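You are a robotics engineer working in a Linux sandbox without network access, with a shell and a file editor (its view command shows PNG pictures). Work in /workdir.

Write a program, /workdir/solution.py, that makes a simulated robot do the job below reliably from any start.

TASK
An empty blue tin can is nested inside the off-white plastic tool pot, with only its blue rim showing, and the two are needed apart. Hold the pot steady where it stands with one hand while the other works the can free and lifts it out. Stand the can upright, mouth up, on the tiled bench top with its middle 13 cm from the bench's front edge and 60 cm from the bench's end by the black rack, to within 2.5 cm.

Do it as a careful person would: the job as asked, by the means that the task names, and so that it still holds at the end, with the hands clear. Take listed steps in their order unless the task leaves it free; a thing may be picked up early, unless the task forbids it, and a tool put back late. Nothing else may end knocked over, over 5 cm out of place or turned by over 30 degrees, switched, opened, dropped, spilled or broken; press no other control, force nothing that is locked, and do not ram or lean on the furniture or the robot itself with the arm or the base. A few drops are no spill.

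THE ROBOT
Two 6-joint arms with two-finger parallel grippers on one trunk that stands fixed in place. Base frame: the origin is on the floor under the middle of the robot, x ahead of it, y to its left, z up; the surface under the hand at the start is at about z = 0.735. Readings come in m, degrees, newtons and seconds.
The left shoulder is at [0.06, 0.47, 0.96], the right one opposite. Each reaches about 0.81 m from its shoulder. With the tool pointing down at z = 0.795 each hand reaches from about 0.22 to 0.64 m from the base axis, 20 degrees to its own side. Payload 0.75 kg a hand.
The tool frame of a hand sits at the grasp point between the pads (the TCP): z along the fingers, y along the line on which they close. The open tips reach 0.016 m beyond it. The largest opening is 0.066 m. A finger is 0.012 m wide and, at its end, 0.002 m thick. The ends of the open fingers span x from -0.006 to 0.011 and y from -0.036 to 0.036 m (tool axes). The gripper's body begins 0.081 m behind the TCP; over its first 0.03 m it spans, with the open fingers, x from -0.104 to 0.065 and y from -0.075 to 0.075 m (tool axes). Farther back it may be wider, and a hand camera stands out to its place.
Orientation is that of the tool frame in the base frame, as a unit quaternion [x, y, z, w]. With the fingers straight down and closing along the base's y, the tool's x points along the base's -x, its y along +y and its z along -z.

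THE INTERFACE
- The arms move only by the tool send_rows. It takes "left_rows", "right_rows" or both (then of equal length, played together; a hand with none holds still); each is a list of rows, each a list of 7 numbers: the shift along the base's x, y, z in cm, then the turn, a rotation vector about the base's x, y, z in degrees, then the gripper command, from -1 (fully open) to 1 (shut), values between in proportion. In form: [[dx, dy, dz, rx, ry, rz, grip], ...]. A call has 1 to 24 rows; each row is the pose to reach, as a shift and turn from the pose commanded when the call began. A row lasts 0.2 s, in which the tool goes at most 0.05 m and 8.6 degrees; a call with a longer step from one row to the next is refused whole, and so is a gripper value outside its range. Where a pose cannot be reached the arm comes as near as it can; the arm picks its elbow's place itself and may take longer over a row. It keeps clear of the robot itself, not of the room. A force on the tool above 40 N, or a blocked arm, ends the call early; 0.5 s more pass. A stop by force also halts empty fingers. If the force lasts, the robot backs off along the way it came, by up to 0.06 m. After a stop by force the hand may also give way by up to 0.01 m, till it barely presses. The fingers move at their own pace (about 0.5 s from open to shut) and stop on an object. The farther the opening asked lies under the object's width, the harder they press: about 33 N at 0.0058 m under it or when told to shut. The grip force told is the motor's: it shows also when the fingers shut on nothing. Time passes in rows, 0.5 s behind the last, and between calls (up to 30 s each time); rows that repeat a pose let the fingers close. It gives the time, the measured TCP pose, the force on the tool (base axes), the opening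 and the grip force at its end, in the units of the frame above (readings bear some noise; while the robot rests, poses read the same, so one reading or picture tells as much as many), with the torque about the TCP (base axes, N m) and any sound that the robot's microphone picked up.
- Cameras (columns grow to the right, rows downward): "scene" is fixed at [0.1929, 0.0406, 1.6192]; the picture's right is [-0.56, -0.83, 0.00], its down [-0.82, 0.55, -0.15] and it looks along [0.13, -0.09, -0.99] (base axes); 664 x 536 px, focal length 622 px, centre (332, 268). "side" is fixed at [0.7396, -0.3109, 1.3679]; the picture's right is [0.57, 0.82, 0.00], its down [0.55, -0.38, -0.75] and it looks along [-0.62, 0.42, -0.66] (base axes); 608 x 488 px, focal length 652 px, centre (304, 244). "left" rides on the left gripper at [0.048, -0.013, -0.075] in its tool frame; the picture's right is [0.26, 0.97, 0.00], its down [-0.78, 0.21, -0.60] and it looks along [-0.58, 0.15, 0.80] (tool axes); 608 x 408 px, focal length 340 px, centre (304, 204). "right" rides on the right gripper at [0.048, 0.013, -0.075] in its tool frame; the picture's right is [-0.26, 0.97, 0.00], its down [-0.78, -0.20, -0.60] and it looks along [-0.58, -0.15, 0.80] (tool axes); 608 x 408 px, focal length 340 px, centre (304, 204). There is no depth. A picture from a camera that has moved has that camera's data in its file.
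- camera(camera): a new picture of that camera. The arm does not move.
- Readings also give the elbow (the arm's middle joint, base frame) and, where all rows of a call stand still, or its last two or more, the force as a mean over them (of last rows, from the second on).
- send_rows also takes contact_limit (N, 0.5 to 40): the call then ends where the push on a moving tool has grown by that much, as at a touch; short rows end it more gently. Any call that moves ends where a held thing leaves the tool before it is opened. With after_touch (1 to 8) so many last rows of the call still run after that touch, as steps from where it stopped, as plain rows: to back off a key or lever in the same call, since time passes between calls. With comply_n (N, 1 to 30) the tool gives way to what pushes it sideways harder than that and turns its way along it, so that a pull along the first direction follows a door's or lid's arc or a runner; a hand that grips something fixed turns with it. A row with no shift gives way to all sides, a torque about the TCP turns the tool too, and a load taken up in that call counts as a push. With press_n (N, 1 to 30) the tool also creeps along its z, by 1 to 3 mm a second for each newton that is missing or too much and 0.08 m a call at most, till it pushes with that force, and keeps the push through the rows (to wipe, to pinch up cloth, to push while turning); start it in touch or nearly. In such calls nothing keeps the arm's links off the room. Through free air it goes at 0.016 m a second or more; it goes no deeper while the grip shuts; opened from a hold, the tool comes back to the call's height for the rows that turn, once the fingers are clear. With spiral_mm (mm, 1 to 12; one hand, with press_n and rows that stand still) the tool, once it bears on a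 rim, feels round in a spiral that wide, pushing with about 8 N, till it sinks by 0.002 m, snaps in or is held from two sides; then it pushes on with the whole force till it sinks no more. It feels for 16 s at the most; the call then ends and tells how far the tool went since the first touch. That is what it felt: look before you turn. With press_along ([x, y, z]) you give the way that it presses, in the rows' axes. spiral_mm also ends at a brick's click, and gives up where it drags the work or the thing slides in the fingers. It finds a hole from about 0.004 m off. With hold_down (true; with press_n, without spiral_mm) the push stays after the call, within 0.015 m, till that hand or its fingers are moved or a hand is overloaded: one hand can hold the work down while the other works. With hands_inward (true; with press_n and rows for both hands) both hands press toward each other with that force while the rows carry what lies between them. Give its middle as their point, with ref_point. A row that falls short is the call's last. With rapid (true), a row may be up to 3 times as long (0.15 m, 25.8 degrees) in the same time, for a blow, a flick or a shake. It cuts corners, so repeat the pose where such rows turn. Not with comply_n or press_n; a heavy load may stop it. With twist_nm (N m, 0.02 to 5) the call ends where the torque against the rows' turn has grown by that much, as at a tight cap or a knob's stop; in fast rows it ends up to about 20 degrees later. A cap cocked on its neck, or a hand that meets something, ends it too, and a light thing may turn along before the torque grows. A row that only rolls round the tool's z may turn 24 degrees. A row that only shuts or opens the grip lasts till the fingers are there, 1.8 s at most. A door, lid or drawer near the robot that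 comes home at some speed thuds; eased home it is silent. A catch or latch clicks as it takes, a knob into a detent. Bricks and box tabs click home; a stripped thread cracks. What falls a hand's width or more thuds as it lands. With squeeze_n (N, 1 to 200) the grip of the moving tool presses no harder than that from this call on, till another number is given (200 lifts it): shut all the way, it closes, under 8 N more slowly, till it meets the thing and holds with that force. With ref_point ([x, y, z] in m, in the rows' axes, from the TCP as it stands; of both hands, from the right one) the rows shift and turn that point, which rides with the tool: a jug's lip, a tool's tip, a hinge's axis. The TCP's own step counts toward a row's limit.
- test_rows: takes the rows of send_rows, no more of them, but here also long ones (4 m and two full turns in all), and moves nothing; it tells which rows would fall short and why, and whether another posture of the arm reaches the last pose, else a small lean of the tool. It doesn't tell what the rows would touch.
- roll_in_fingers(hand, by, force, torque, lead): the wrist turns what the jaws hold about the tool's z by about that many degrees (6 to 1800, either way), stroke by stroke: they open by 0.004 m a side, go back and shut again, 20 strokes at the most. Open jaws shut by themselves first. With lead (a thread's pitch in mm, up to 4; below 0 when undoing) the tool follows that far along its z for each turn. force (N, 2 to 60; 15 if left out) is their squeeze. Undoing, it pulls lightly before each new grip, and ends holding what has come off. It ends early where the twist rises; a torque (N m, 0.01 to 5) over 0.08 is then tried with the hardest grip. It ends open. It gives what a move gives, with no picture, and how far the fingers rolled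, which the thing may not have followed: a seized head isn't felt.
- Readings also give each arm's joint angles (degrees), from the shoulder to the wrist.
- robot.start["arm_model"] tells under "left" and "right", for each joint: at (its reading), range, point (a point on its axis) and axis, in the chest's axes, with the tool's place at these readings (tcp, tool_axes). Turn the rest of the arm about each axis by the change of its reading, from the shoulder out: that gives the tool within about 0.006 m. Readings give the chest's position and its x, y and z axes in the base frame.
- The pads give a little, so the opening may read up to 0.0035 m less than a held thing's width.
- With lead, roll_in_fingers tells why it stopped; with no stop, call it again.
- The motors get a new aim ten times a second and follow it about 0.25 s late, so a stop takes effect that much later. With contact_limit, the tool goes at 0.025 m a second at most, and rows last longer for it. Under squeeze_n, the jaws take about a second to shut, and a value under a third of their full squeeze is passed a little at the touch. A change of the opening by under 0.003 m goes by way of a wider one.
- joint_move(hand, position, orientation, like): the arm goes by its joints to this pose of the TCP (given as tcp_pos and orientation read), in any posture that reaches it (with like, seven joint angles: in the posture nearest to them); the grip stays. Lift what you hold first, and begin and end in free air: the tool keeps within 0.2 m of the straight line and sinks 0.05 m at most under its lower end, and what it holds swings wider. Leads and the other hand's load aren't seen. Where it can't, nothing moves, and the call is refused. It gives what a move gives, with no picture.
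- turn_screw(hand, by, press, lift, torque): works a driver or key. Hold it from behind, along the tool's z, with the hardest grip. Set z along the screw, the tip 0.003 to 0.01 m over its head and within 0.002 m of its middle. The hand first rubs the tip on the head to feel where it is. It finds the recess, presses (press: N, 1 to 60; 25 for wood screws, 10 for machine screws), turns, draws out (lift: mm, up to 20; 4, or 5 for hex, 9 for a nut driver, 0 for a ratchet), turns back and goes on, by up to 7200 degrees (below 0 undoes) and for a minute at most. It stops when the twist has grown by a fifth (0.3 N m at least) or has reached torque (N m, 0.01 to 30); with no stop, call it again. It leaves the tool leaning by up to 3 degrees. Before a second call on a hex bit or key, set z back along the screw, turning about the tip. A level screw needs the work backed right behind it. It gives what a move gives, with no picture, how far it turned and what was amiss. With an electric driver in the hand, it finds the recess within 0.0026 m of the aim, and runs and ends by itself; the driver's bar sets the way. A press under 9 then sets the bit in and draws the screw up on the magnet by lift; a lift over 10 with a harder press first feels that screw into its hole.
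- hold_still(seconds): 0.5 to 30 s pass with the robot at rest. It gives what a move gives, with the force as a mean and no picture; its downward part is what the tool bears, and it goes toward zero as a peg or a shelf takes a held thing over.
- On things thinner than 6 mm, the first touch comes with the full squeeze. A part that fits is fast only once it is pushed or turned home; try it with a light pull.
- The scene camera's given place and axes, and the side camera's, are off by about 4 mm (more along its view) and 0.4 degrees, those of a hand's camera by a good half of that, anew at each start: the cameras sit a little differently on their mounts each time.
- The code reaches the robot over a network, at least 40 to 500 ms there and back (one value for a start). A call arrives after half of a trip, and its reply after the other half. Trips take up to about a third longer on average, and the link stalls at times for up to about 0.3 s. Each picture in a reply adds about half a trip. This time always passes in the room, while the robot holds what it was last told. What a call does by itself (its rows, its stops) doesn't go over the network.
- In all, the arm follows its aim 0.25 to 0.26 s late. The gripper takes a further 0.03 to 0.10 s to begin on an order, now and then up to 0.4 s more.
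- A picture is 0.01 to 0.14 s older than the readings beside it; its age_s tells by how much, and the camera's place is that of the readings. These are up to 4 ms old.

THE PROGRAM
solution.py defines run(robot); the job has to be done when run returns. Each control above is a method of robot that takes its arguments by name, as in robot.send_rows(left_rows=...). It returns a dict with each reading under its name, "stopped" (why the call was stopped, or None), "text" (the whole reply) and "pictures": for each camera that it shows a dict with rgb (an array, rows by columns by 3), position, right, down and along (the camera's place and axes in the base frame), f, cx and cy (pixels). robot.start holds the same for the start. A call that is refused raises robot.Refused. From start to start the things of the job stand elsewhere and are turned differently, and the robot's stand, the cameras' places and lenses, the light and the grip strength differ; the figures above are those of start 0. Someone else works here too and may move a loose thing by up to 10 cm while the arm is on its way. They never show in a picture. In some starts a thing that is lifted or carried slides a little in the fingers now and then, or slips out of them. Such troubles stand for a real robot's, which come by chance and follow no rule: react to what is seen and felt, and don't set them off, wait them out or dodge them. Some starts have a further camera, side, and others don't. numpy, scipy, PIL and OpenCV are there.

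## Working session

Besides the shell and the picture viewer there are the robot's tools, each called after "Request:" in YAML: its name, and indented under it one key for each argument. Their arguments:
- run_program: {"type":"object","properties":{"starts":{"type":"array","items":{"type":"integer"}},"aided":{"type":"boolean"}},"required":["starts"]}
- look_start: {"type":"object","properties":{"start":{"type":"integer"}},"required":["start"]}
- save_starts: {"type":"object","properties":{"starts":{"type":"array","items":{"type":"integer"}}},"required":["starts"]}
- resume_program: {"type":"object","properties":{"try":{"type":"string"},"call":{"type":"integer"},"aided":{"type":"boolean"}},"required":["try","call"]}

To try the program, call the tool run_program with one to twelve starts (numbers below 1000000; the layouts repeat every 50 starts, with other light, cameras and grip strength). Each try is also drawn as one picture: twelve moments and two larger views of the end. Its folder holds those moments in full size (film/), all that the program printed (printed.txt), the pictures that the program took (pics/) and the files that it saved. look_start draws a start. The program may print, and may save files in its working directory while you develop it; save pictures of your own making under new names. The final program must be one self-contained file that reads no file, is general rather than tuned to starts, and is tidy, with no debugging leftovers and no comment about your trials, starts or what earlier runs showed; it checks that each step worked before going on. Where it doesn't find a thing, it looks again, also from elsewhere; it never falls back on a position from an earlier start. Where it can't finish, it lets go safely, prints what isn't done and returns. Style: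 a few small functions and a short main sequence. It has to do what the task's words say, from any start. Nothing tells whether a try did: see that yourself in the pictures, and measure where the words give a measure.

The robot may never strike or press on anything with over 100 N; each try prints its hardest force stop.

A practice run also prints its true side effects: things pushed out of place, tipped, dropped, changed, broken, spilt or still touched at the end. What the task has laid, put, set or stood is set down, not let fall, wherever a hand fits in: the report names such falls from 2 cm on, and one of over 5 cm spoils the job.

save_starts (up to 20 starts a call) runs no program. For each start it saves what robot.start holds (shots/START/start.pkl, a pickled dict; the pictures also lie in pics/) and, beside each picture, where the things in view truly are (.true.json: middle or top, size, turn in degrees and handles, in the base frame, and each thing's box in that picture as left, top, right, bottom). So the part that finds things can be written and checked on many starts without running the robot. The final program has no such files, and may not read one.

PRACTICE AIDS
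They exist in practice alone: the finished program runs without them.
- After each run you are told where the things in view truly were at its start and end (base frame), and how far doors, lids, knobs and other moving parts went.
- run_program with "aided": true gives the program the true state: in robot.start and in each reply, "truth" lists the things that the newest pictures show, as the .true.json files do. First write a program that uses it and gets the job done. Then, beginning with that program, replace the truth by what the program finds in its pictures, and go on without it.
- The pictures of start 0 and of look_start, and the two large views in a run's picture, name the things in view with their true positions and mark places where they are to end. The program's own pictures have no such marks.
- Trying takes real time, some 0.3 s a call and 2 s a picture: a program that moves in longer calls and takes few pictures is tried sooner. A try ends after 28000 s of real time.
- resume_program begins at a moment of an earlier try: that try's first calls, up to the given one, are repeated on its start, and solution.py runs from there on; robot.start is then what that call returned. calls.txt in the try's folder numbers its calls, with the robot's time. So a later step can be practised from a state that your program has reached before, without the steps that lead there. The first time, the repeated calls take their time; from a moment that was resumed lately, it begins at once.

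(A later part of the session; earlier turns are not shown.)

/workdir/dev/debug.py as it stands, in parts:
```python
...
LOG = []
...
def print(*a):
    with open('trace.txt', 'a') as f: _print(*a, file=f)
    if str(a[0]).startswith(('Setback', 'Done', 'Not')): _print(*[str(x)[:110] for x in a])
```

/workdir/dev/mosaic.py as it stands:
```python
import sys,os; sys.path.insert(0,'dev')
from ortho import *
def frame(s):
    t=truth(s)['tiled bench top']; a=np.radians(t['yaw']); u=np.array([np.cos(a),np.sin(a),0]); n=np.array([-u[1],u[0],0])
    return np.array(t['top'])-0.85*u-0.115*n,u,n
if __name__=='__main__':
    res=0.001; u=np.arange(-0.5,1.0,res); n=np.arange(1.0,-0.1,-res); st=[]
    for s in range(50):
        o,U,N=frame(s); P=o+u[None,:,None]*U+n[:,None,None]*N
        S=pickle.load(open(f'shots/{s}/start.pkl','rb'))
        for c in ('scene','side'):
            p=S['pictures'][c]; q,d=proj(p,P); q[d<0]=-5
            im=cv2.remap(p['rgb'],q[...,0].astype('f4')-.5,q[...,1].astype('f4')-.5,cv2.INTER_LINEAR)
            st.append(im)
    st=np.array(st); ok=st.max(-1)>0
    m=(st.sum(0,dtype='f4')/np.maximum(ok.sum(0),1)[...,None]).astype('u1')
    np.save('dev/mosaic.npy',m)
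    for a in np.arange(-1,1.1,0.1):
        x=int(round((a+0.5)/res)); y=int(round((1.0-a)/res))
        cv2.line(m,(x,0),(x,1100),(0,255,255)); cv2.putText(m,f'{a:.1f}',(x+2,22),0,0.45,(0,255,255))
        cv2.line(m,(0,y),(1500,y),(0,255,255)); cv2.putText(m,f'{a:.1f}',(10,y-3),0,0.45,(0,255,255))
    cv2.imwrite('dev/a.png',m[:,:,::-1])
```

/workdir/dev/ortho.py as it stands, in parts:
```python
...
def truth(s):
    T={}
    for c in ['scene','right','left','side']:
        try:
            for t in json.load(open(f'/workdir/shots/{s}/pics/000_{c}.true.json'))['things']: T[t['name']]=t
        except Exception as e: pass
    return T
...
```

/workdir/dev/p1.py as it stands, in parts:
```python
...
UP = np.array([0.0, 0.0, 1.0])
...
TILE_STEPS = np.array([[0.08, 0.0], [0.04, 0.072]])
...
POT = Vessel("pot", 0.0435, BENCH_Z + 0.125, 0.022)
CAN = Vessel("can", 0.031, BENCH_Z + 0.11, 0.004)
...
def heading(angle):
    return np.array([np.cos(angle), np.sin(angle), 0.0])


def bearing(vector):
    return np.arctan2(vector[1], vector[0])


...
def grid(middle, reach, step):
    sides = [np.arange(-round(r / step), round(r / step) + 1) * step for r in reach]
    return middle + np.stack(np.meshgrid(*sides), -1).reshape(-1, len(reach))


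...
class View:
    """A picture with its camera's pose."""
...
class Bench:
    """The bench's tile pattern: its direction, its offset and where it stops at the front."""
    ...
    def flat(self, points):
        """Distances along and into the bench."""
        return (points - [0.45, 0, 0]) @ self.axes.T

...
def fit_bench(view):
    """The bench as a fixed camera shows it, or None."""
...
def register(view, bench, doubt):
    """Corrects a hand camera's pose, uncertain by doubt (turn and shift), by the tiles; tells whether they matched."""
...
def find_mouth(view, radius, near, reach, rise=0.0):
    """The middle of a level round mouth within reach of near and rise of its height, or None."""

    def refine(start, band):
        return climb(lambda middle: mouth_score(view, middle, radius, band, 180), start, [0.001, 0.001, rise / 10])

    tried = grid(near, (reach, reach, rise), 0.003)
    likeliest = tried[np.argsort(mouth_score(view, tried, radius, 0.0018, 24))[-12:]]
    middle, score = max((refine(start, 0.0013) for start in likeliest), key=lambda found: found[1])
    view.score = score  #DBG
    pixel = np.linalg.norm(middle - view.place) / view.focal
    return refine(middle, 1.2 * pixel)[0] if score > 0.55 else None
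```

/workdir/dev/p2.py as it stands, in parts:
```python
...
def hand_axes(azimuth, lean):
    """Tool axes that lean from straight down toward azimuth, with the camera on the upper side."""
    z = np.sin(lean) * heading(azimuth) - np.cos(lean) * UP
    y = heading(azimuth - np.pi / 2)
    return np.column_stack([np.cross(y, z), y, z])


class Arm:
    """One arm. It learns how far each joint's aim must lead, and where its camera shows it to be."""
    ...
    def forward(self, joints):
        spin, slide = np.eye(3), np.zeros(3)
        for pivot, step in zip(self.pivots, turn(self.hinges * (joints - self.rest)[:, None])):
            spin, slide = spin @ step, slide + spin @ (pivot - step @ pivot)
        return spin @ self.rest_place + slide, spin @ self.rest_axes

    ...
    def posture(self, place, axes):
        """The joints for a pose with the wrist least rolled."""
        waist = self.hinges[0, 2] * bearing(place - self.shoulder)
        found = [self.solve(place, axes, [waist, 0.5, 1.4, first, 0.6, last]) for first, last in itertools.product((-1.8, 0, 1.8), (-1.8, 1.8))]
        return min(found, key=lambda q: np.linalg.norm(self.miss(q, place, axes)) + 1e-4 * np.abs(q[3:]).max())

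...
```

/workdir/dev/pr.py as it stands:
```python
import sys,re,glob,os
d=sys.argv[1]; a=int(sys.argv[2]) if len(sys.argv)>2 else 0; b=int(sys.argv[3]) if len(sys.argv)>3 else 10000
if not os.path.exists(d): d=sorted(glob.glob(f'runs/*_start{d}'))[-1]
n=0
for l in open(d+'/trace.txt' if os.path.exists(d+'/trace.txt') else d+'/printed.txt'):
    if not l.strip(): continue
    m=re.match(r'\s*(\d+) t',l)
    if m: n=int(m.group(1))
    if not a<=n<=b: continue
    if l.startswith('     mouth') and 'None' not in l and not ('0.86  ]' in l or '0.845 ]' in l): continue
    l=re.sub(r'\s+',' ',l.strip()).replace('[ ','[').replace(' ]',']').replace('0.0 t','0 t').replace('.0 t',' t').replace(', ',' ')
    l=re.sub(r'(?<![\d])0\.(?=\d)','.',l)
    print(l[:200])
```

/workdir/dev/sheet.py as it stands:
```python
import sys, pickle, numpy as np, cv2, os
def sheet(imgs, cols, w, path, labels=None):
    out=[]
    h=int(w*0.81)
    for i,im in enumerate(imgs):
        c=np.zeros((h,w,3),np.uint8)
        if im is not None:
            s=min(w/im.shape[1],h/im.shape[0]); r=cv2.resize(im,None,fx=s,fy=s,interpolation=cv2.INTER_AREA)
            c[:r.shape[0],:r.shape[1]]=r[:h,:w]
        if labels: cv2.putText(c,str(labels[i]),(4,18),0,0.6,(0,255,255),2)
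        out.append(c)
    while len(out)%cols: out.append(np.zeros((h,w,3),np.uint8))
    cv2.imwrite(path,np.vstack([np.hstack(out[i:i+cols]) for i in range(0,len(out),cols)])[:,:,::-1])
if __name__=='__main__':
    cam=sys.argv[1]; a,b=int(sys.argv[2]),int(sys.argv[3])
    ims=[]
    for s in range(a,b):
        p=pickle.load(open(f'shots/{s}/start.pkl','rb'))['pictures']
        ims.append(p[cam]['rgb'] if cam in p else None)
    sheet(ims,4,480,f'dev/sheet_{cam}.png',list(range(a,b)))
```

```bash
cd /workdir; for d in runs/014_start{0,1,3,33,46} runs/016_start{3,28,29,33}; do echo $d; python3 dev/pr.py $d | grep -v "^mouth" | grep -B1 -A2 -E "set_gap \.066 .* gap \.0[2-5]" | head -4 | sed 's/y-[0-9]* //g' | cut -c1-170; python3 dev/pr.py $d | grep jump | grep -oE "q \[.*" | sed -n '5,6p' | tr '\n' ' '; echo; done
```

```text
runs/014_start0
31 t49 R move [.4435 -.0951 .8486] err [0. -.4 -.3] [-.1 -0. .6] F [2.5 1.2 5.3] gap .0202 | pot [.439 -.099 .798] t0; can [.442 -.103 .794] t0;
32 t55 R set_gap .066 at [.4423 -.0941 .848] F [.7 -.3 7.4] gap .0394 | pot [.439 -.099 .798] t0; can [.442 -.102 .794] t0;
33 t57 R move [.4405 -.0925 .86] err [-.1 -.8 -6.1] [-.5 .6 -.2] F [.5 -.8 -11.6] gap .0395 | pot [.439 -.099 .798] t0; can [.439 -.102 .799] t1;
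34 t59 R move [.4405 -.0925 .86] err [-1. .7 .7] [-.1 -0. -.2] F [15.7 12.6 -7.] gap .0395 | pot [.439 -.099 .798] t0; can [.439 -.1 .806] t0;
q [65.2 21.4 0. 98.5 -97.4 22.3 -70.5] lean 65 q [41.6 24.5 0. 70.4 5.8 71.7 156.2] lean 15 
runs/014_start1
35 t53 R move [.4389 -.0316 .8483] err [.9 -.4 1.8] [.1 -.1 -.2] F [5.1 2.9 6.1] gap .0204 | pot [.435 -.033 .798] t0; can [.438 -.037 .794] t0;
36 t59 R set_gap .066 at [.4369 -.0282 .8511] F [2.6 3.9 7.] gap .0384 | pot [.437 -.034 .798] t0; can [.438 -.036 .795] t2;
37 t61 R move [.436 -.0272 .8631] err [-2.4 -1. -7.1] [-.7 .4 -.1] F [.8 .4 -11.8] gap .042 | pot [.437 -.034 .798] t0; can [.438 -.037 .798] t4;
38 t62 R move [.436 -.0272 .8631] err [-.8 .4 -1.6] [-.3 .5 .2] F [-3.1 -2.2 -12.9] gap .042 | pot [.437 -.034 .798] t0; can [.44 -.036 .804] t4;
q [23.8 -11.1 0. 82.2 8.1 102.8 126.3] lean 10 q [.2 -14.1 0. 99.9 .2 95.2 90.4] lean 0 
runs/014_start3
35 t56 R move [.5988 -.1538 .9976] err [-.7 0. -2.5] [-.3 .1 .1] F [-3.5 -1.6 -10.2] gap .0203 | pot [.613 -.132 .798] t0; can [.617 -.136 .794] t0;
36 t57 R set_gap .066 at [.5977 -.1539 1.0008] F [-6.5 -3.4 -2.1] gap .0598 | pot [.613 -.132 .798] t0; can [.617 -.136 .794] t0;
Setback: the right arm was stopped: stopped in row 1 (right hand): the force on the tool passed its limit at 40 N (the readings are from after the stop); the commanded po
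37 t58 R move [.5977 -.1539 .855] err [-.6 -.2 139.5] [-.3 .3 -0.] F [-24.8 -11.9 -9.7] gap .0658 | pot [.613 -.132 .798] t0; can [.617 -.136 .794] t0;
q [54.3 50. 0. 47.9 -47.2 27.2 -126.1] lean 65 q [27.9 49.4 0. 29. 9.3 79.8 156.6] lean 24 
runs/014_start33
31 t46 R move [.5385 .0617 .8474] err [-.3 1.1 4.5] [-.1 -.9 .5] F [-17.4 -15.1 9.6] gap .0198 | pot [.527 .058 .798] t0; can [.531 .055 .794] t0;
32 t52 R set_gap .066 at [.5369 .0666 .8579] F [2.5 4.7 .5] gap .0558 | pot [.528 .058 .798] t0; can [.532 .063 .794] t0;
33 t54 R move [.5344 .0669 .8699] err [.1 -5.2 -9.8] [1.3 -1.4 -.3] F [25.5 22.7 -3.6] gap .0561 | pot [.528 .057 .798] t0; can [.531 .057 .796] t2;
34 t55 R move [.5344 .0669 .8699] err [-1.7 -8.6 -9.9] [-1.7 .4 -.5] F [-18. -21.4 2.2] gap .0561 | pot [.528 .057 .798] t0; can [.528 .053 .795] t1;
q [30.1 12.8 0. 111.1 107. 24. 59.9] lean 65 q [42.9 55.7 0. 24.6 18.3 61.9 151.8] lean 42 
runs/014_start46
32 t56 R move [.3153 -.0745 .849] err [-.2 2. 2.2] [.4 -0. 0.] F [-13.1 -9.6 6.5] gap .0195 | pot [.312 -.081 .798] t0; can [.312 -.086 .794] t0;
33 t62 R set_gap .066 at [.3162 -.0692 .8543] F [-8.8 -3. 7.9] gap .0393 | pot [.314 -.082 .798] t0; can [.314 -.087 .794] t0;
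34 t64 R move [.3155 -.0689 .8663] err [-.3 -4.2 -7.6] [-1.1 .6 -.1] F [.6 1. -13.4] gap .0395 | pot [.314 -.082 .798] t0; can [.312 -.089 .798] t1;
35 t66 R move [.3155 -.0689 .8663] err [.8 -1.2 -1.] [-.1 .2 -.4] F [.1 -.2 -11.1] gap .0398 | pot [.314 -.082 .798] t0; can [.314 -.085 .804] t2;
q [.2 -14.4 0. 100.1 .2 94.9 90.1] lean 0 q [53.7 9.1 0. 116.7 110.3 25.2 56.] lean 65 
runs/016_start3
25 t40 R move [.6219 -.1228 .845] err [.9 -1.3 3.4] [-0. -0. -.3] F [6.5 3.2 6.1] gap .0046 | pot [.613 -.132 .798] t0; can [.617 -.136 .794] t0;
26 t45 R set_gap .066 at [.6232 -.1241 .8472] F [-1.1 0. 4.] gap .0361 | pot [.613 -.132 .798] t0; can [.619 -.131 .794] t0;
27 t47 R move [.6249 -.1246 .8591] err [-3.5 -.3 -9.6] [-.7 .9 .5] F [-16.5 -7.1 .1] gap .0387 | pot [.613 -.132 .798] t0; can [.619 -.132 .795] t1;
28 t49 R move [.6249 -.1246 .8591] err [1.5 .5 -3.5] [-.3 -.4 .4] F [21.5 10.7 -5.5] gap .0387 | pot [.621 -.131 .798] t0; can [.625 -.131 .802] t2;
q [54.5 49.8 0. 46.9 -47.1 27.8 -126.2] lean 65 q [27.3 40.4 0. 48.2 11.9 65.6 153.5] lean 28 
runs/016_start28
32 t49 R move [.6058 -.1113 .8443] err [.7 -.1 .3] [.1 .2 -.1] F [4.2 3.2 5.7] gap .0043 | pot [.602 -.121 .798] t0; can [.608 -.12 .794] t0;
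33 t55 R set_gap .066 at [.6062 -.1121 .8435] F [-7.4 -3.4 4.8] gap .0322 | pot [.604 -.12 .798] t0; can [.61 -.116 .794] t0;
34 t57 R move [.6075 -.1121 .8555] err [-3. -1. -7.3] [-.7 .7 .2] F [-6.1 -3.3 -10.2] gap .0397 | pot [.606 -.118 .798] t0; can [.611 -.115 .794] t0;
35 t61 R move [.6027 -.1183 .9971] err [.6 .9 -1.6] [-.3 -.2 .4] F [-.9 -.2 -11.2] gap .0398 | pot [.606 -.118 .798] t0; can [.615 -.119 .941] t3;
q [24.6 -11.4 0. 81.4 8. 103.2 127.] lean 10 q [.2 -14.9 0. 99.7 .2 94.9 90.2] lean 0 
runs/016_start29
33 t58 R move [.5815 -.0223 .8443] err [-.9 -.4 .8] [-.3 .3 0.] F [3.8 2.6 4.9] gap .0059 | pot [.571 -.039 .798] t0; can [.576 -.038 .794] t0;
34 t64 R set_gap .066 at [.5837 -.0259 .8446] F [-5.9 -5.6 3.8] gap .0323 | pot [.574 -.041 .798] t0; can [.579 -.037 .794] t0;
35 t66 R move [.5831 -.0273 .8566] err [-1.6 -2.7 -7.5] [-.5 .7 -.4] F [25. 16.5 -7.8] gap .0396 | pot [.575 -.041 .798] t0; can [.579 -.04 .795] t1;
36 t67 R move [.5831 -.0273 .8566] err [-.6 -2.1 -1.1] [-.3 .5 -.1] F [-6.6 -4.9 -9.6] gap .0399 | pot [.575 -.041 .798] t0; can [.58 -.039 .801] t1;
q [23.9 -11.1 0. 81.4 8. 103. 126.5] lean 10 q [.4 -14.9 0. 99.6 .3 95. 90.5] lean 0 
runs/016_start33
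27 t40 L move [.5396 .0572 .8443] err [1. 1.4 1.1] [.1 -.2 .5] F [5.4 -5.5 5.7] gap .0056 | pot [.526 .06 .798] t0; can [.53 .056 .794] t0;
28 t46 L set_gap .066 at [.5405 .0582 .8451] F [5.3 -5.1 7.1] gap .0282 | pot [.527 .06 .798] t0; can [.53 .056 .794] t0;
29 t48 L move [.5418 .0619 .8571] err [-1.6 1.8 -7.7] [.3 .7 .6] F [13. -13.1 -8.8] gap .0338 | pot [.527 .06 .798] t0; can [.531 .062 .795] t1;
30 t49 L move [.5418 .0619 .8571] err [-1.7 2.5 -5.] [.7 .6 -.3] F [-.7 .8 -10.5] gap .0338 | pot [.527 .06 .798] t0; can [.531 .063 .797] t1;
q [56.7 27. 0. 88.1 -87.4 21.6 -81.9] lean 65 q [37.3 41.2 0. 44.7 7.5 76.3 155.7] lean 19 
```

```bash
cd /workdir; python3 dev/pr.py runs/016_start1 | grep -v "^mouth" | grep -B4 -A3 -E "other arm|no way" | sed 's/y-[0-9]* //g' | cut -c1-200 | head -40; python3 - <<'E'
import pickle
L=pickle.load(open('runs/016_start1/log.pkl','rb'))
for i,(n,a,r) in enumerate(L):
    if r.get('stopped'): print(i,n,r['stopped'][:400], r['left_joint angles'], r['right_joint angles'], r['left_tcp_pos'], r['right_tcp_pos'])
E
ls runs/016_start1/film; grep -n "find_mouth" -B6 -A8 dev/p3_old.py | sed -n '20,60p'
```

```text
58 t92 R find can [.4396 -.0311 .8459] score .95 moved [-1.5 -1.3 -1.1]
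59 t96 R move [.4428 -.0137 .8865] err [-3. -7.9 -5.1] [-1. .7 .2] F [-4.6 -14.2 24.6] gap .066 | pot [.442 -.029 .798] t0; can [.447 -.032 .794] t0;
STOP stopped in row 4 (right hand): the force on the tool passed its limit at 40 N (the reading [44.1 33. 0. 81.7 25.6 35.4 144.8] .066
60 t97 R move [.4428 -.0137 .8865] err [4.5 -3.5 -4.2] [-.4 .1 .2] F [0. -1.2 .2] gap .066 | pot [.448 -.024 .798] t0; can [.453 -.028 .794] t0;
Setback: the right arm was stopped: stopped in row 4 (right hand): the force on the tool passed its limit at 40 N (the readings are from after the stop) (hand on the other arm); the commanded pose is 
61 t99 L move [.3976 .0052 .8836] err [12.8 10.3 -8.] [.2 1.1 2.2] F [6.1 -10.9 -22.2] gap .0 | pot [.448 -.024 .798] t0; can [.453 -.028 .794] t0;
62 t102 L move [.3543 .0387 .956] err [14.2 6. 23.1] [-2.8 -1.4 1.9] F [6.3 -13.2 -8.2] gap .0 | pot [.448 -.024 .798] t0; can [.453 -.028 .794] t0;
63 t103 L set_gap .066 at [.3685 .0455 .9787] F [-1. 3.4 -1.7] gap .066 | pot [.448 -.024 .798] t0; can [.453 -.028 .794] t0;
--
173 t286 R move [.4526 -.0255 .9659] err [3.6 -4.5 1.] [.1 0. -.7] F [-3.7 -2.1 -9.2] gap .0057 | pot [.456 -.02 .798] t0; can [.461 -.018 .794] t0;
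174 t287 R set_gap .066 at [.457 -.0302 .9691] F [6.1 5.5 -3.9] gap .066 | pot [.456 -.02 .798] t0; can [.461 -.018 .794] t0;
175 t289 R jump [.3402 -.4699 1.09] err [2.6 1.7 3.6] q [.2 -14.8 0. 99.5 .2 94.4 90.3] lean 0
177 t289 L jump [.3891 .0335 .9804] err [-49.5 436.7 107.7] q [.1 -14.7 0. 100.4 -.2 94.6 89.3] lean 65
Setback: it found no way there; nothing moved
Not done
59 send_rows stopped in row 4 (right hand): the force on the tool passed its limit at 40 N (the readings are from after the stop) (hand on the other arm); the commanded pose is now the measured one [61.1, 32.6, 0.0, 108.5, -133.8, 31.8, -29.0] [44.1, 33.0, 0.0, 81.7, 25.6, 35.4, 144.8] [0.399, 0.0135, 0.8611] [0.4494, -0.0237, 0.8909]
00_0s.png
01_19s.png
02_38s.png
03_70s.png
04_86s.png
05_111s.png
06_127s.png
07_161s.png
08_186s.png
09_232s.png
10_273s.png
11_290s.png
127-    to_grip = vessel.grip_depth * axes[:, 2]
128-    carry(right, spot + to_grip + 0.016 * UP, axes)
129-    view = right.look(bench)
130:    mouth = find_mouth(view, vessel.mouth, right.pose()[0] - to_grip, 0.015, rise=0.012)
131-    if mouth is not None:
132-        to_grip = right.pose()[0] - mouth
133-    carry(right, spot + to_grip + 0.009 * UP, axes)
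134-    right.bear_down(spot + to_grip, axes, lag=0.003)
135-    let_go(right)
136-
137-
138-def move_can_out(left, right, bench, pot, can, goal):
```

```bash
cd /workdir; python3 dev/pr.py runs/016_start1 8 60| grep -E "jump|find" | sed 's/y-[0-9]* //g' | cut -c1-150; python3 - <<'E'
import sys,glob,os; sys.path.insert(0,'dev')
from sheet import sheet
import cv2
fs=['runs/016_start1/film/'+f for f in ('04_86s.png','07_161s.png')]+sorted(glob.glob('runs/016_start1/pics/*right.png'))[1:4]+['runs/016_start35/film/'+f for f in sorted(os.listdir('runs/016_start35/film'))[2:3]]
sheet([cv2.imread(f)[:,:,::-1] for f in fs],3,600,'dev/a.png',[os.path.basename(f)[:-4] for f in fs])
E
```

```text
8 t17 L jump [.3334 .3199 1.165] err [-5.7 2.4 6.8] q [23.8 -11.4 0. 81.5 8.1 103. 126.5] lean 10
10 t18 L jump [.3402 .4701 1.09] err [.8 -2.4 2.4] q [.5 -14.6 0. 99.5 0. 95. 90.4] lean 0
13 t23 L jump [.3694 .023 .9804] err [2.4 1. 15.3] q [63.4 12.4 0. 110.9 -106.6 24.5 -59.9] lean 65
14 t23 L find pot [.4359 -.0265 .8583] score .99 moved [2.1 .9 -1.7]
16 t26 L find pot [.4349 -.0264 .8597] score .89 moved [-.9 .2 1.4]
18 t29 L find pot [.4354 -.0263 .8617] score .97 moved [.4 0. 2.]
26 t42 R jump [.4327 -.0404 .9733] err [-2. -4.7 7.2] q [44.3 22.6 0. 80. 17.5 48.2 146.4] lean 33
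27 t42 R find can [.4371 -.0304 .846] score .95 moved [-2.3 -.7 -.7]
29 t45 R find can [.4377 -.031 .8481] score .96 moved [.7 -.6 2.1]
39 t65 L jump [.3402 .4701 1.09] err [-.8 .2 -2.2] q [.1 -14.7 0. 100.5 -.1 94.6 89.7] lean 0
43 t73 R jump [.3402 -.4699 1.09] err [1.7 1.1 3.6] q [0. -15. 0. 99.7 .4 94.3 89.9] lean 0
46 t77 L jump [.3695 .023 .9804] err [2.5 1. 15.8] q [63.4 12.4 0. 111. -107.5 24.7 -59.] lean 65
47 t77 L find pot [.4361 -.0269 .8583] score .99 moved [2.2 .6 -1.7]
49 t80 L find pot [.4355 -.0263 .8611] score .91 moved [-.6 .6 2.8]
51 t83 L find pot [.4357 -.0264 .862] score .96 moved [.1 -.1 .9]
57 t92 R jump [.4337 -.0404 .9736] err [-2.1 -4.5 7.5] q [44.3 22.7 0. 79.9 17.6 48.1 146.3] lean 33
58 t92 R find can [.4396 -.0311 .8459] score .95 moved [-1.5 -1.3 -1.1]
```

View /workdir/dev/a.png

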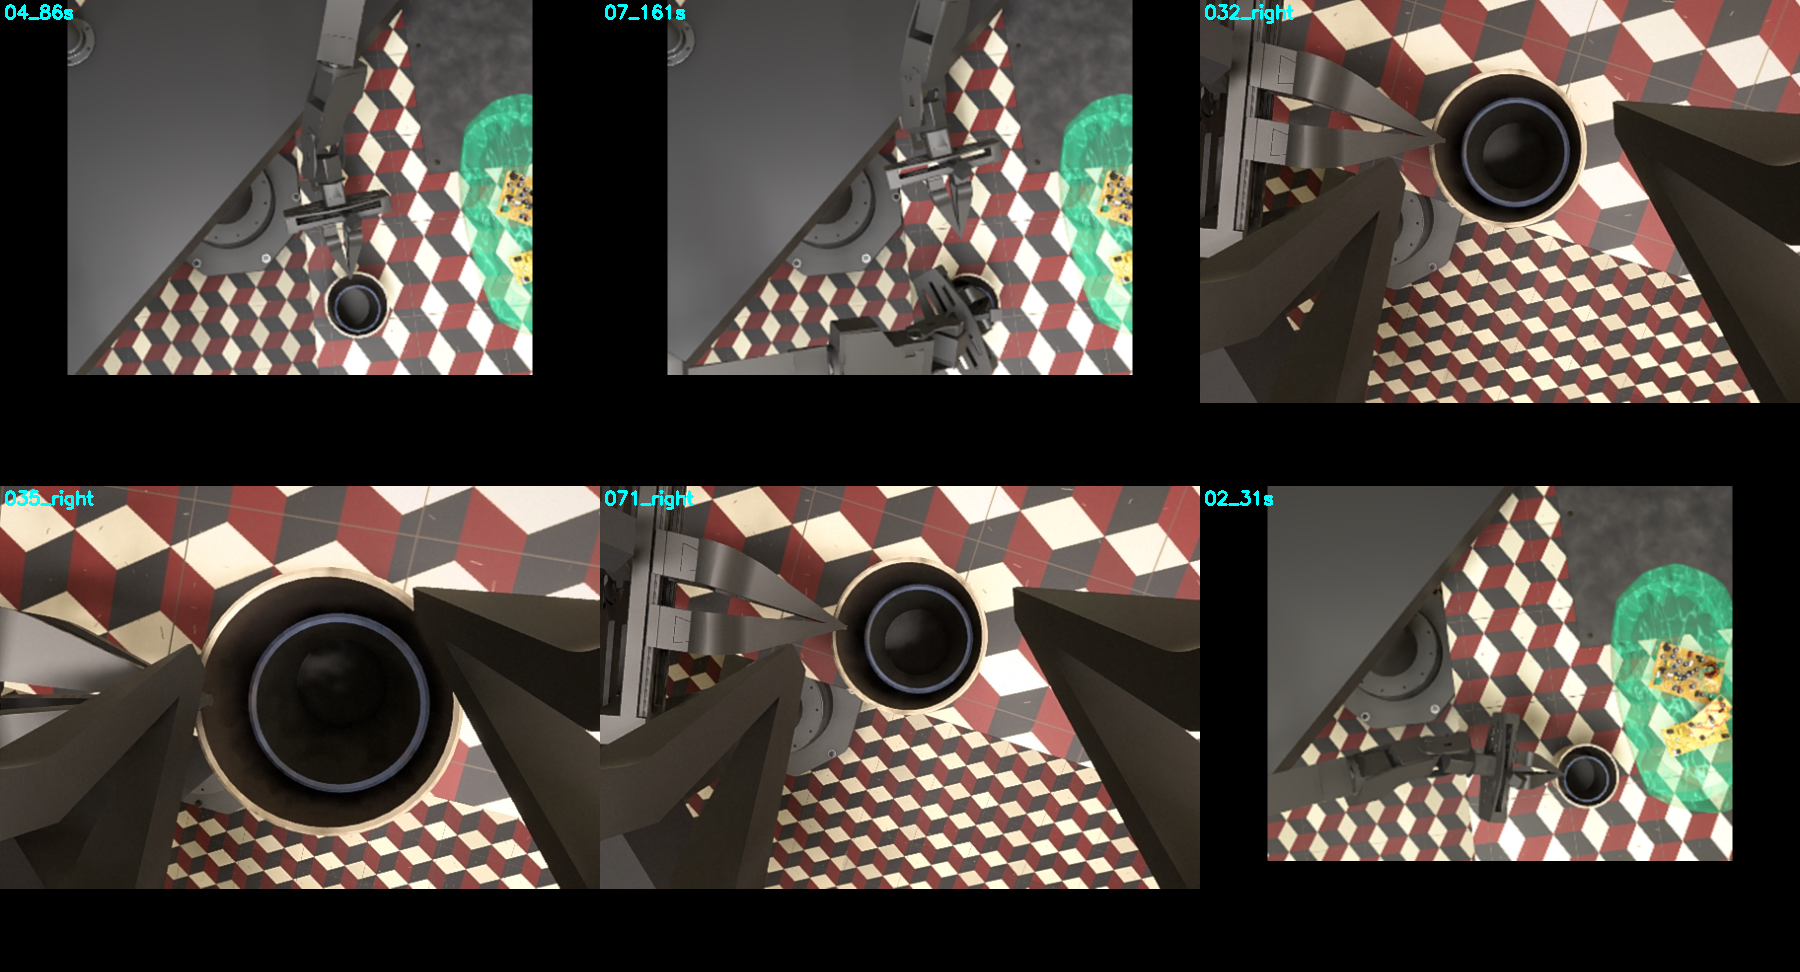

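```bash
cd /workdir; python3 - <<'E'
import pickle,numpy as np
L=pickle.load(open('runs/016_start1/log.pkl','rb'))
for i,(n,a,r) in enumerate(L[:62]):
    if n=='camera' or not (23<i<37 or 54<i): continue
    t={x['name']:x for x in r.get('truth',[])}
    print(i+1,n[:5],'L',r['left_tcp_pos'],r['left_wrist_force'],'R',r['right_tcp_pos'],r['right_wrist_force'],r['right_torque'],r['right_finger_gap'],t.get('blue tool can',{}).get('tilt'))
E
```

```text
25 send_ L [0.3844, 0.0047, 0.8611] [0.6, 2.2, 9.5] R [0.3389, -0.4697, 1.0935] [3.5, 1.0, -0.4] [-0.05, -0.04, 0.01] 0.066 0
26 joint L [0.3844, 0.0047, 0.8611] [-0.8, 1.7, 10.1] R [0.4307, -0.0451, 0.9805] [-13.4, -14.7, -3.6] [-0.29, 0.24, 0.17] 0.066 0
28 send_ L [0.3844, 0.0046, 0.861] [-0.2, 1.7, 9.4] R [0.4417, -0.0204, 0.8946] [5.0, 3.5, 6.4] [-0.31, 0.28, 0.19] 0.066 0
30 send_ L [0.3843, 0.0043, 0.8611] [0.4, 2.9, 10.0] R [0.4417, -0.0207, 0.8935] [0.3, -2.0, 3.5] [0.02, 0.16, 0.05] 0.0042 0
31 send_ L [0.3843, 0.0043, 0.8611] [-0.1, 1.1, 9.1] R [0.4448, -0.0192, 0.8725] [3.8, 2.0, 6.4] [-0.2, 0.35, 0.26] 0.0042 0
32 send_ L [0.3844, 0.0044, 0.861] [0.6, 2.1, 8.2] R [0.4483, -0.0158, 0.8665] [5.1, 5.3, 14.6] [-0.1, 0.28, 0.18] 0.0045 3
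33 send_ L [0.3846, 0.0044, 0.861] [0.9, 1.5, 8.4] R [0.4476, -0.0155, 0.8661] [-4.3, -1.5, 17.0] [0.63, -0.33, -0.21] 0.0045 3
34 send_ L [0.3846, 0.0044, 0.8609] [0.4, 1.1, 9.6] R [0.4479, -0.0162, 0.8659] [9.4, 11.0, 23.8] [0.34, 0.39, 0.11] 0.0048 2
35 send_ L [0.3847, 0.0044, 0.8609] [0.6, 1.5, 8.1] R [0.4473, -0.0173, 0.866] [10.8, 12.6, 26.9] [0.22, 0.13, 0.19] 0.0045 1
36 send_ L [0.3841, 0.0043, 0.8708] [2.7, -5.6, -9.9] R [0.4473, -0.0178, 0.866] [8.5, 9.5, 26.5] [0.16, 0.13, 0.16] 0.0045 1
37 send_ L [0.3412, 0.0369, 0.952] [6.2, -14.4, -7.3] R [0.4471, -0.0183, 0.8658] [6.2, 9.6, 26.7] [0.17, 0.09, 0.2] 0.0045 1
56 send_ L [0.3856, 0.0046, 0.8609] [-9.8, 11.6, 9.7] R [0.3393, -0.4694, 1.093] [5.4, -0.7, 0.8] [0.04, -0.14, 0.04] 0.066 0
57 joint L [0.3859, 0.0043, 0.8609] [-8.6, 10.5, 9.4] R [0.4316, -0.0449, 0.9811] [-14.5, -13.7, -2.5] [-0.3, 0.18, 0.14] 0.066 0
59 send_ L [0.3935, 0.0093, 0.8609] [-5.6, 12.7, 10.8] R [0.4419, -0.0281, 0.89] [-4.6, -14.2, 24.6] [-0.15, 1.1, 1.04] 0.066 0
60 send_ L [0.399, 0.0135, 0.8611] [1.6, -1.9, 0.1] R [0.4494, -0.0237, 0.8909] [0.0, -1.2, 0.2] [0.2, -0.03, -0.06] 0.066 0
61 send_ L [0.3984, 0.0149, 0.8649] [6.1, -10.9, -22.2] R [0.4487, -0.0227, 0.8936] [0.5, -1.2, 3.3] [0.06, 0.31, 0.14] 0.066 0
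62 send_ L [0.3564, 0.0441, 0.9684] [6.3, -13.2, -8.2] R [0.4489, -0.0219, 0.896] [-1.4, -0.7, 1.7] [0.26, -0.16, -0.23] 0.066 0
```

```bash
cd /workdir; cat > dev/t17.py <<'E'
import sys,pickle,glob; sys.path.insert(0,'dev')
exec(open('dev/p1.py').read()+open('dev/p2.py').read())
np.set_printoptions(precision=3,suppress=True,linewidth=200)
class R: pass
r=R(); r.start=pickle.load(open('shots/1/start.pkl','rb'))
A=Arm(r,'left'); print(np.degrees(A.limits))
def dev(q0,q1):
    P=np.array([A.forward(q0+t*(q1-q0))[0] for t in np.linspace(0,1,21)]); d=(P[-1]-P[0])/np.linalg.norm(P[-1]-P[0])
    off=P-P[0]-np.outer((P-P[0])@d,d)
    return np.linalg.norm(off,axis=1).max().round(3), (min(P[0,2],P[-1,2])-P[:,2].min()).round(3)
q0=np.radians([.1,-14.7,100.4,-.2,94.6,89.3])
for pot in ([.434,-.027,.86],[.456,-.02,.86],[.456,-.012,.86],[.5,0,.86],[.312,-.08,.86]):
    pot=np.array(pot); st=bearing(pot-A.shoulder); az=st+np.copysign(np.radians(15),-np.pi/4-st); ax=hand_axes(az,np.radians(65))
    p=pot-0.039*heading(az)-ax@[-0.004,0,0.016]-0.03*heading(az)+0.11*UP
    q=A.posture(p,ax); print(p,np.degrees(q),dev(q0,q))
for d in sorted(glob.glob('runs/01[4-7]*')):
    L=pickle.load(open(d+'/log.pkl','rb')); last=None; out=[]
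    for n,a,rep in L:
        if n=='joint_move' and last is not None and a['hand']=='left':
            q=np.radians(np.delete(last['left_joint angles'],2)); q1=np.radians(np.delete(a['like'],2)); out.append(dev(q,q1))
        if n!='camera': last=rep
    print(d,np.max(out,0))
E
python3 dev/t17.py
```

```text
[[-170.  -99.   30. -170. -100. -170.]
 [ 170.   67.  173.  170.  121.  170.]]
[0.37  0.023 0.98 ] [  63.538   13.713  111.413 -107.886   24.188  -59.206] (np.float64(0.15), np.float64(0.0))
[0.39  0.028 0.98 ] [  61.337   14.939  109.529 -106.72    23.822  -60.618] (np.float64(0.149), np.float64(0.0))
[0.389 0.036 0.98 ] [  61.044   13.988  110.992 -107.633   24.105  -59.514] (np.float64(0.147), np.float64(0.0))
[0.431 0.043 0.98 ] [  56.813   17.065  106.209 -104.456   23.216  -63.303] (np.float64(0.148), np.float64(0.0))
[ 0.26  -0.017  0.98 ] [  76.379   11.121  115.311 -110.013   24.992  -56.548] (np.float64(0.162), np.float64(0.0))
runs/014_start0 [0.181 0.   ]
runs/014_start1 [0.15 0.  ]
runs/014_start3 [0.19 0.  ]
runs/014_start32 [0.18 0.  ]
runs/014_start33 [0.07 0.  ]
runs/014_start46 [0.069 0.001]Traceback (most recent call last):
  File "/workdir/dev/t17.py", line 22, in <module>
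    print(d,np.max(out,0))
            ~~~~~~^^^^^^^
    return _wrapreduction(a, np.maximum, 'max', axis, None, out,
                          keepdims=keepdims, initial=initial, where=where)
    return ufunc.reduce(obj, axis, dtype, out, **passkwargs)
           ~~~~~~~~~~~~^^^^^^^^^^^^^^^^^^^^^^^^^^^^^^^^^^^^^
ValueError: zero-size array to reduction operation maximum which has no identity
```

```bash
cd /workdir; cat > dev/t18.py <<'E'
import sys,pickle,glob; sys.path.insert(0,'dev')
src=open('dev/p1.py').read().replace('score > 0.55','score > 0.1'); exec(src)
from mosaic import frame
from sheet import sheet
np.set_printoptions(precision=1,suppress=True,linewidth=200)
ims=[]
for d in sorted(glob.glob('runs/01[46]*')):
    s=int(d.split('start')[1]); LOG=pickle.load(open(d+'/log.pkl','rb')); o,U,N=frame(s%50)
    B=Bench(bearing(U),0,0); B.offset=B.flat(o+0.1187*U+0.1462*N); B.front=B.flat(o)[1]-0.015
    for i,(name,arg,rep) in enumerate(LOG):
        if name!='camera': last=rep; continue
        h=arg['camera']
        if h in('left','right') and 0.02<last[h+'_finger_gap']<0.06:
            v=View(rep['pictures'][h]); ok=register(v,B,(0.06,0.012))
            t={x['name']:x for x in last['truth']}
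            if 'blue tool can' not in t: continue
            c=np.array(t['blue tool can']['centre'])+0.055*UP
            m=find_mouth(v,CAN.mouth,c+[0.005,0.004,0],0.015,0.009)
            print(d,i,ok,'%.2f'%v.score,(m-c)*1000,t['blue tool can'].get('tilt')); ims.append(rep['pictures'][h]['rgb'])
sheet(ims[:9],3,500,'dev/a.png',[str(i) for i in range(9)])
E
python3 dev/t18.py
```

```text
runs/014_start0 42 True 0.68 [-0.4  4.4  0. ] 3
runs/014_start1 46 True 0.73 [-0.1 -2.1 -0.1] 5
runs/014_start32 71 True 0.62 [ 0.2  1.1 -0.3] 3
runs/014_start46 44 True 0.63 [-2.  -3.  -1.5] 4
runs/016_start28 43 True 0.64 [-1.  -1.6 -0.1] 5
runs/016_start29 45 True 0.62 [ 0.8 -0.2 -0.9] 1
runs/016_start3 50 True 0.64 [ 1.4 -3.2 -0.4] 6
runs/016_start32 70 True 0.61 [ 2.4 -1.5 -1.7] 6Traceback (most recent call last):
  File "/workdir/dev/t18.py", line 19, in <module>
    print(d,i,ok,'%.2f'%v.score,(m-c)*1000,t['blue tool can'].get('tilt')); ims.append(rep['pictures'][h]['rgb'])
                                 ~^~
TypeError: unsupported operand type(s) for -: 'NoneType' and 'float'
```

View /workdir/dev/a.png

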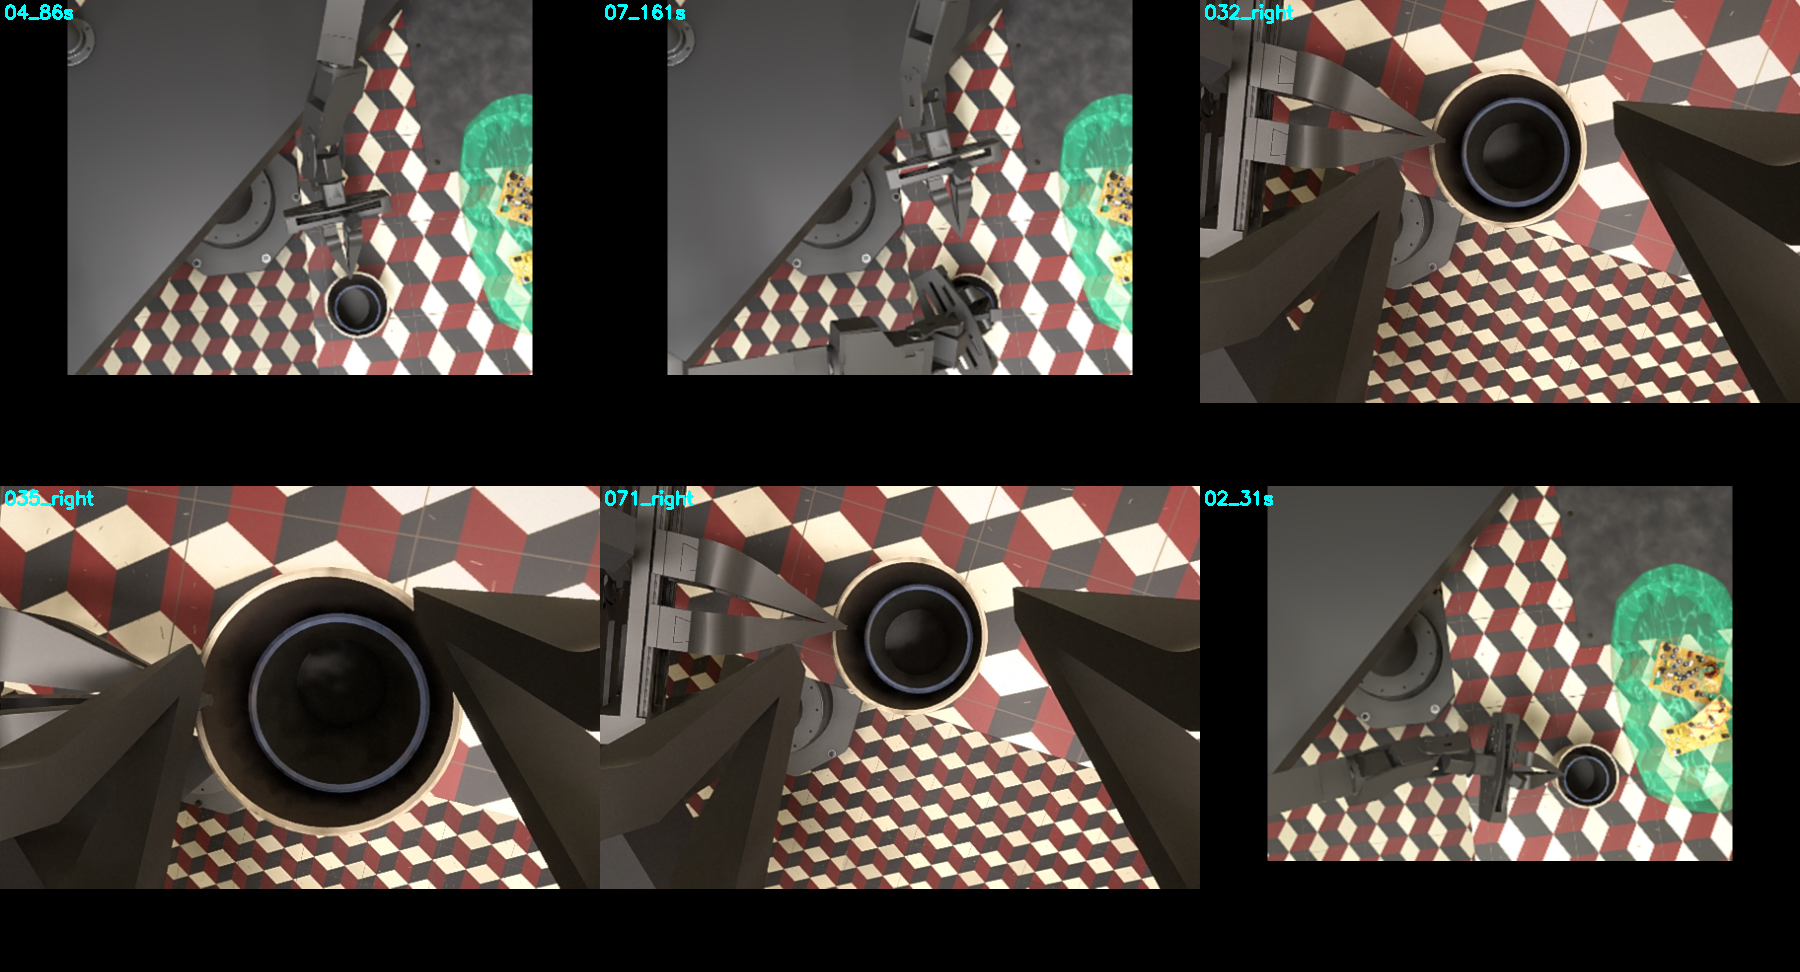

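```bash
cd /workdir; python3 - <<'E'
import pickle,glob,numpy as np
rows=[];stops=[]
for d in sorted(glob.glob('runs/01[1-7]*')):
    try: L=pickle.load(open(d+'/log.pkl','rb'))
    except Exception as e: continue
    for n,a,r in L:
        if n=='camera': continue
        h=a.get('hand') or ('left' if 'left_rows' in a else 'right')
        F=np.linalg.norm(r[h+'_wrist_force']); q=r[h+'_joint angles'][3]
        if r['stopped']: stops.append((d[5:],h[0],n[:1],q,r[h+'_finger_gap']))
        else: rows.append((q,F))
R=np.array(rows)
for a in range(25,95,5):
    m=(R[:,0]>=a)&(R[:,0]<a+5)
    if m.any(): print(a,m.sum(),np.percentile(R[m,1],[50,90,100]).round(0))
print(sorted(s[3] for s in stops))
E
```

```text
25 20 [21. 33. 35.]
30 49 [16. 34. 38.]
35 64 [13. 35. 39.]
40 129 [21. 32. 40.]
45 64 [19. 34. 37.]
50 59 [15. 30. 37.]
55 51 [15. 28. 34.]
60 22 [ 9. 22. 32.]
65 28 [19. 24. 25.]
70 32 [19. 21. 22.]
75 58 [15. 23. 36.]
80 37 [16. 21. 32.]
85 60 [ 8. 16. 21.]
90 47 [13. 18. 21.]
[31.4, 33.1, 35.4, 36.8, 37.1, 37.6, 37.9, 39.6, 40.1, 40.3, 41.4, 41.6, 41.8, 42.6, 44.5, 47.4, 48.8, 49.0, 81.7]
```

```bash
cd /workdir; cat > dev/t19.py <<'E'
import sys,pickle,glob; sys.path.insert(0,'dev')
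exec(open('dev/p1.py').read())
from mosaic import frame
from ortho import truth
from multiprocessing import Pool
np.set_printoptions(precision=1,suppress=True,linewidth=200)
def one(s):
    S=pickle.load(open(f'shots/{s}/start.pkl','rb')); o,U,N=frame(s)
    B=fit_bench(View(S['pictures']['scene']))
    T=Bench(bearing(U),0,0); T.offset=T.flat(o+0.1187*U+0.1462*N)
    lat=grid(0,(8,8),1)@TILE_STEPS; k=lat[np.argmin(np.linalg.norm(B.offset+lat-T.offset,axis=1))]
    pot=np.array(truth(s)['white tool pot']['centre']); out=[1000*(B.front-B.offset[1]-k[1]-(T.flat(o)[1]-0.015-T.offset[1]))]
    for c in ('scene','side'):
        for reg in (0,1):
            if c not in S['pictures']: out+=[np.nan]*2; continue
            v=View(S['pictures'][c]); ok=register(v,B,(0.008,0.005)) if reg else True
            m=find_mouth(v,POT.mouth,np.r_[pot[:2],POT.top],0.03)
            out+=[np.nan]*2 if m is None or not ok else list(1000*((B.flat(m)-B.offset-k)-(T.flat(pot)-T.offset)))
    return out
if __name__=='__main__':
    R=np.array(Pool(2).map(one,range(0,48))); print(np.isnan(R).sum(0)); print(np.nanmean(R,0)); print(np.nanstd(R,0)); print(np.nanmax(np.abs(R),0))
E
OMP_NUM_THREADS=1 timeout 550 python3 dev/t19.py
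```

```text
[ 0  0  0  2  2  0  0 17 17]
[ 2.6 -0.3  1.3 -0.5  1.9  0.6  1.8 -0.4  2.3]
[1.5 1.2 1.5 0.8 2.5 5.8 5.3 0.5 1.8]
[ 6.4  2.6  5.2  2.2  8.3 19.3 15.5  1.4  5.7]
```

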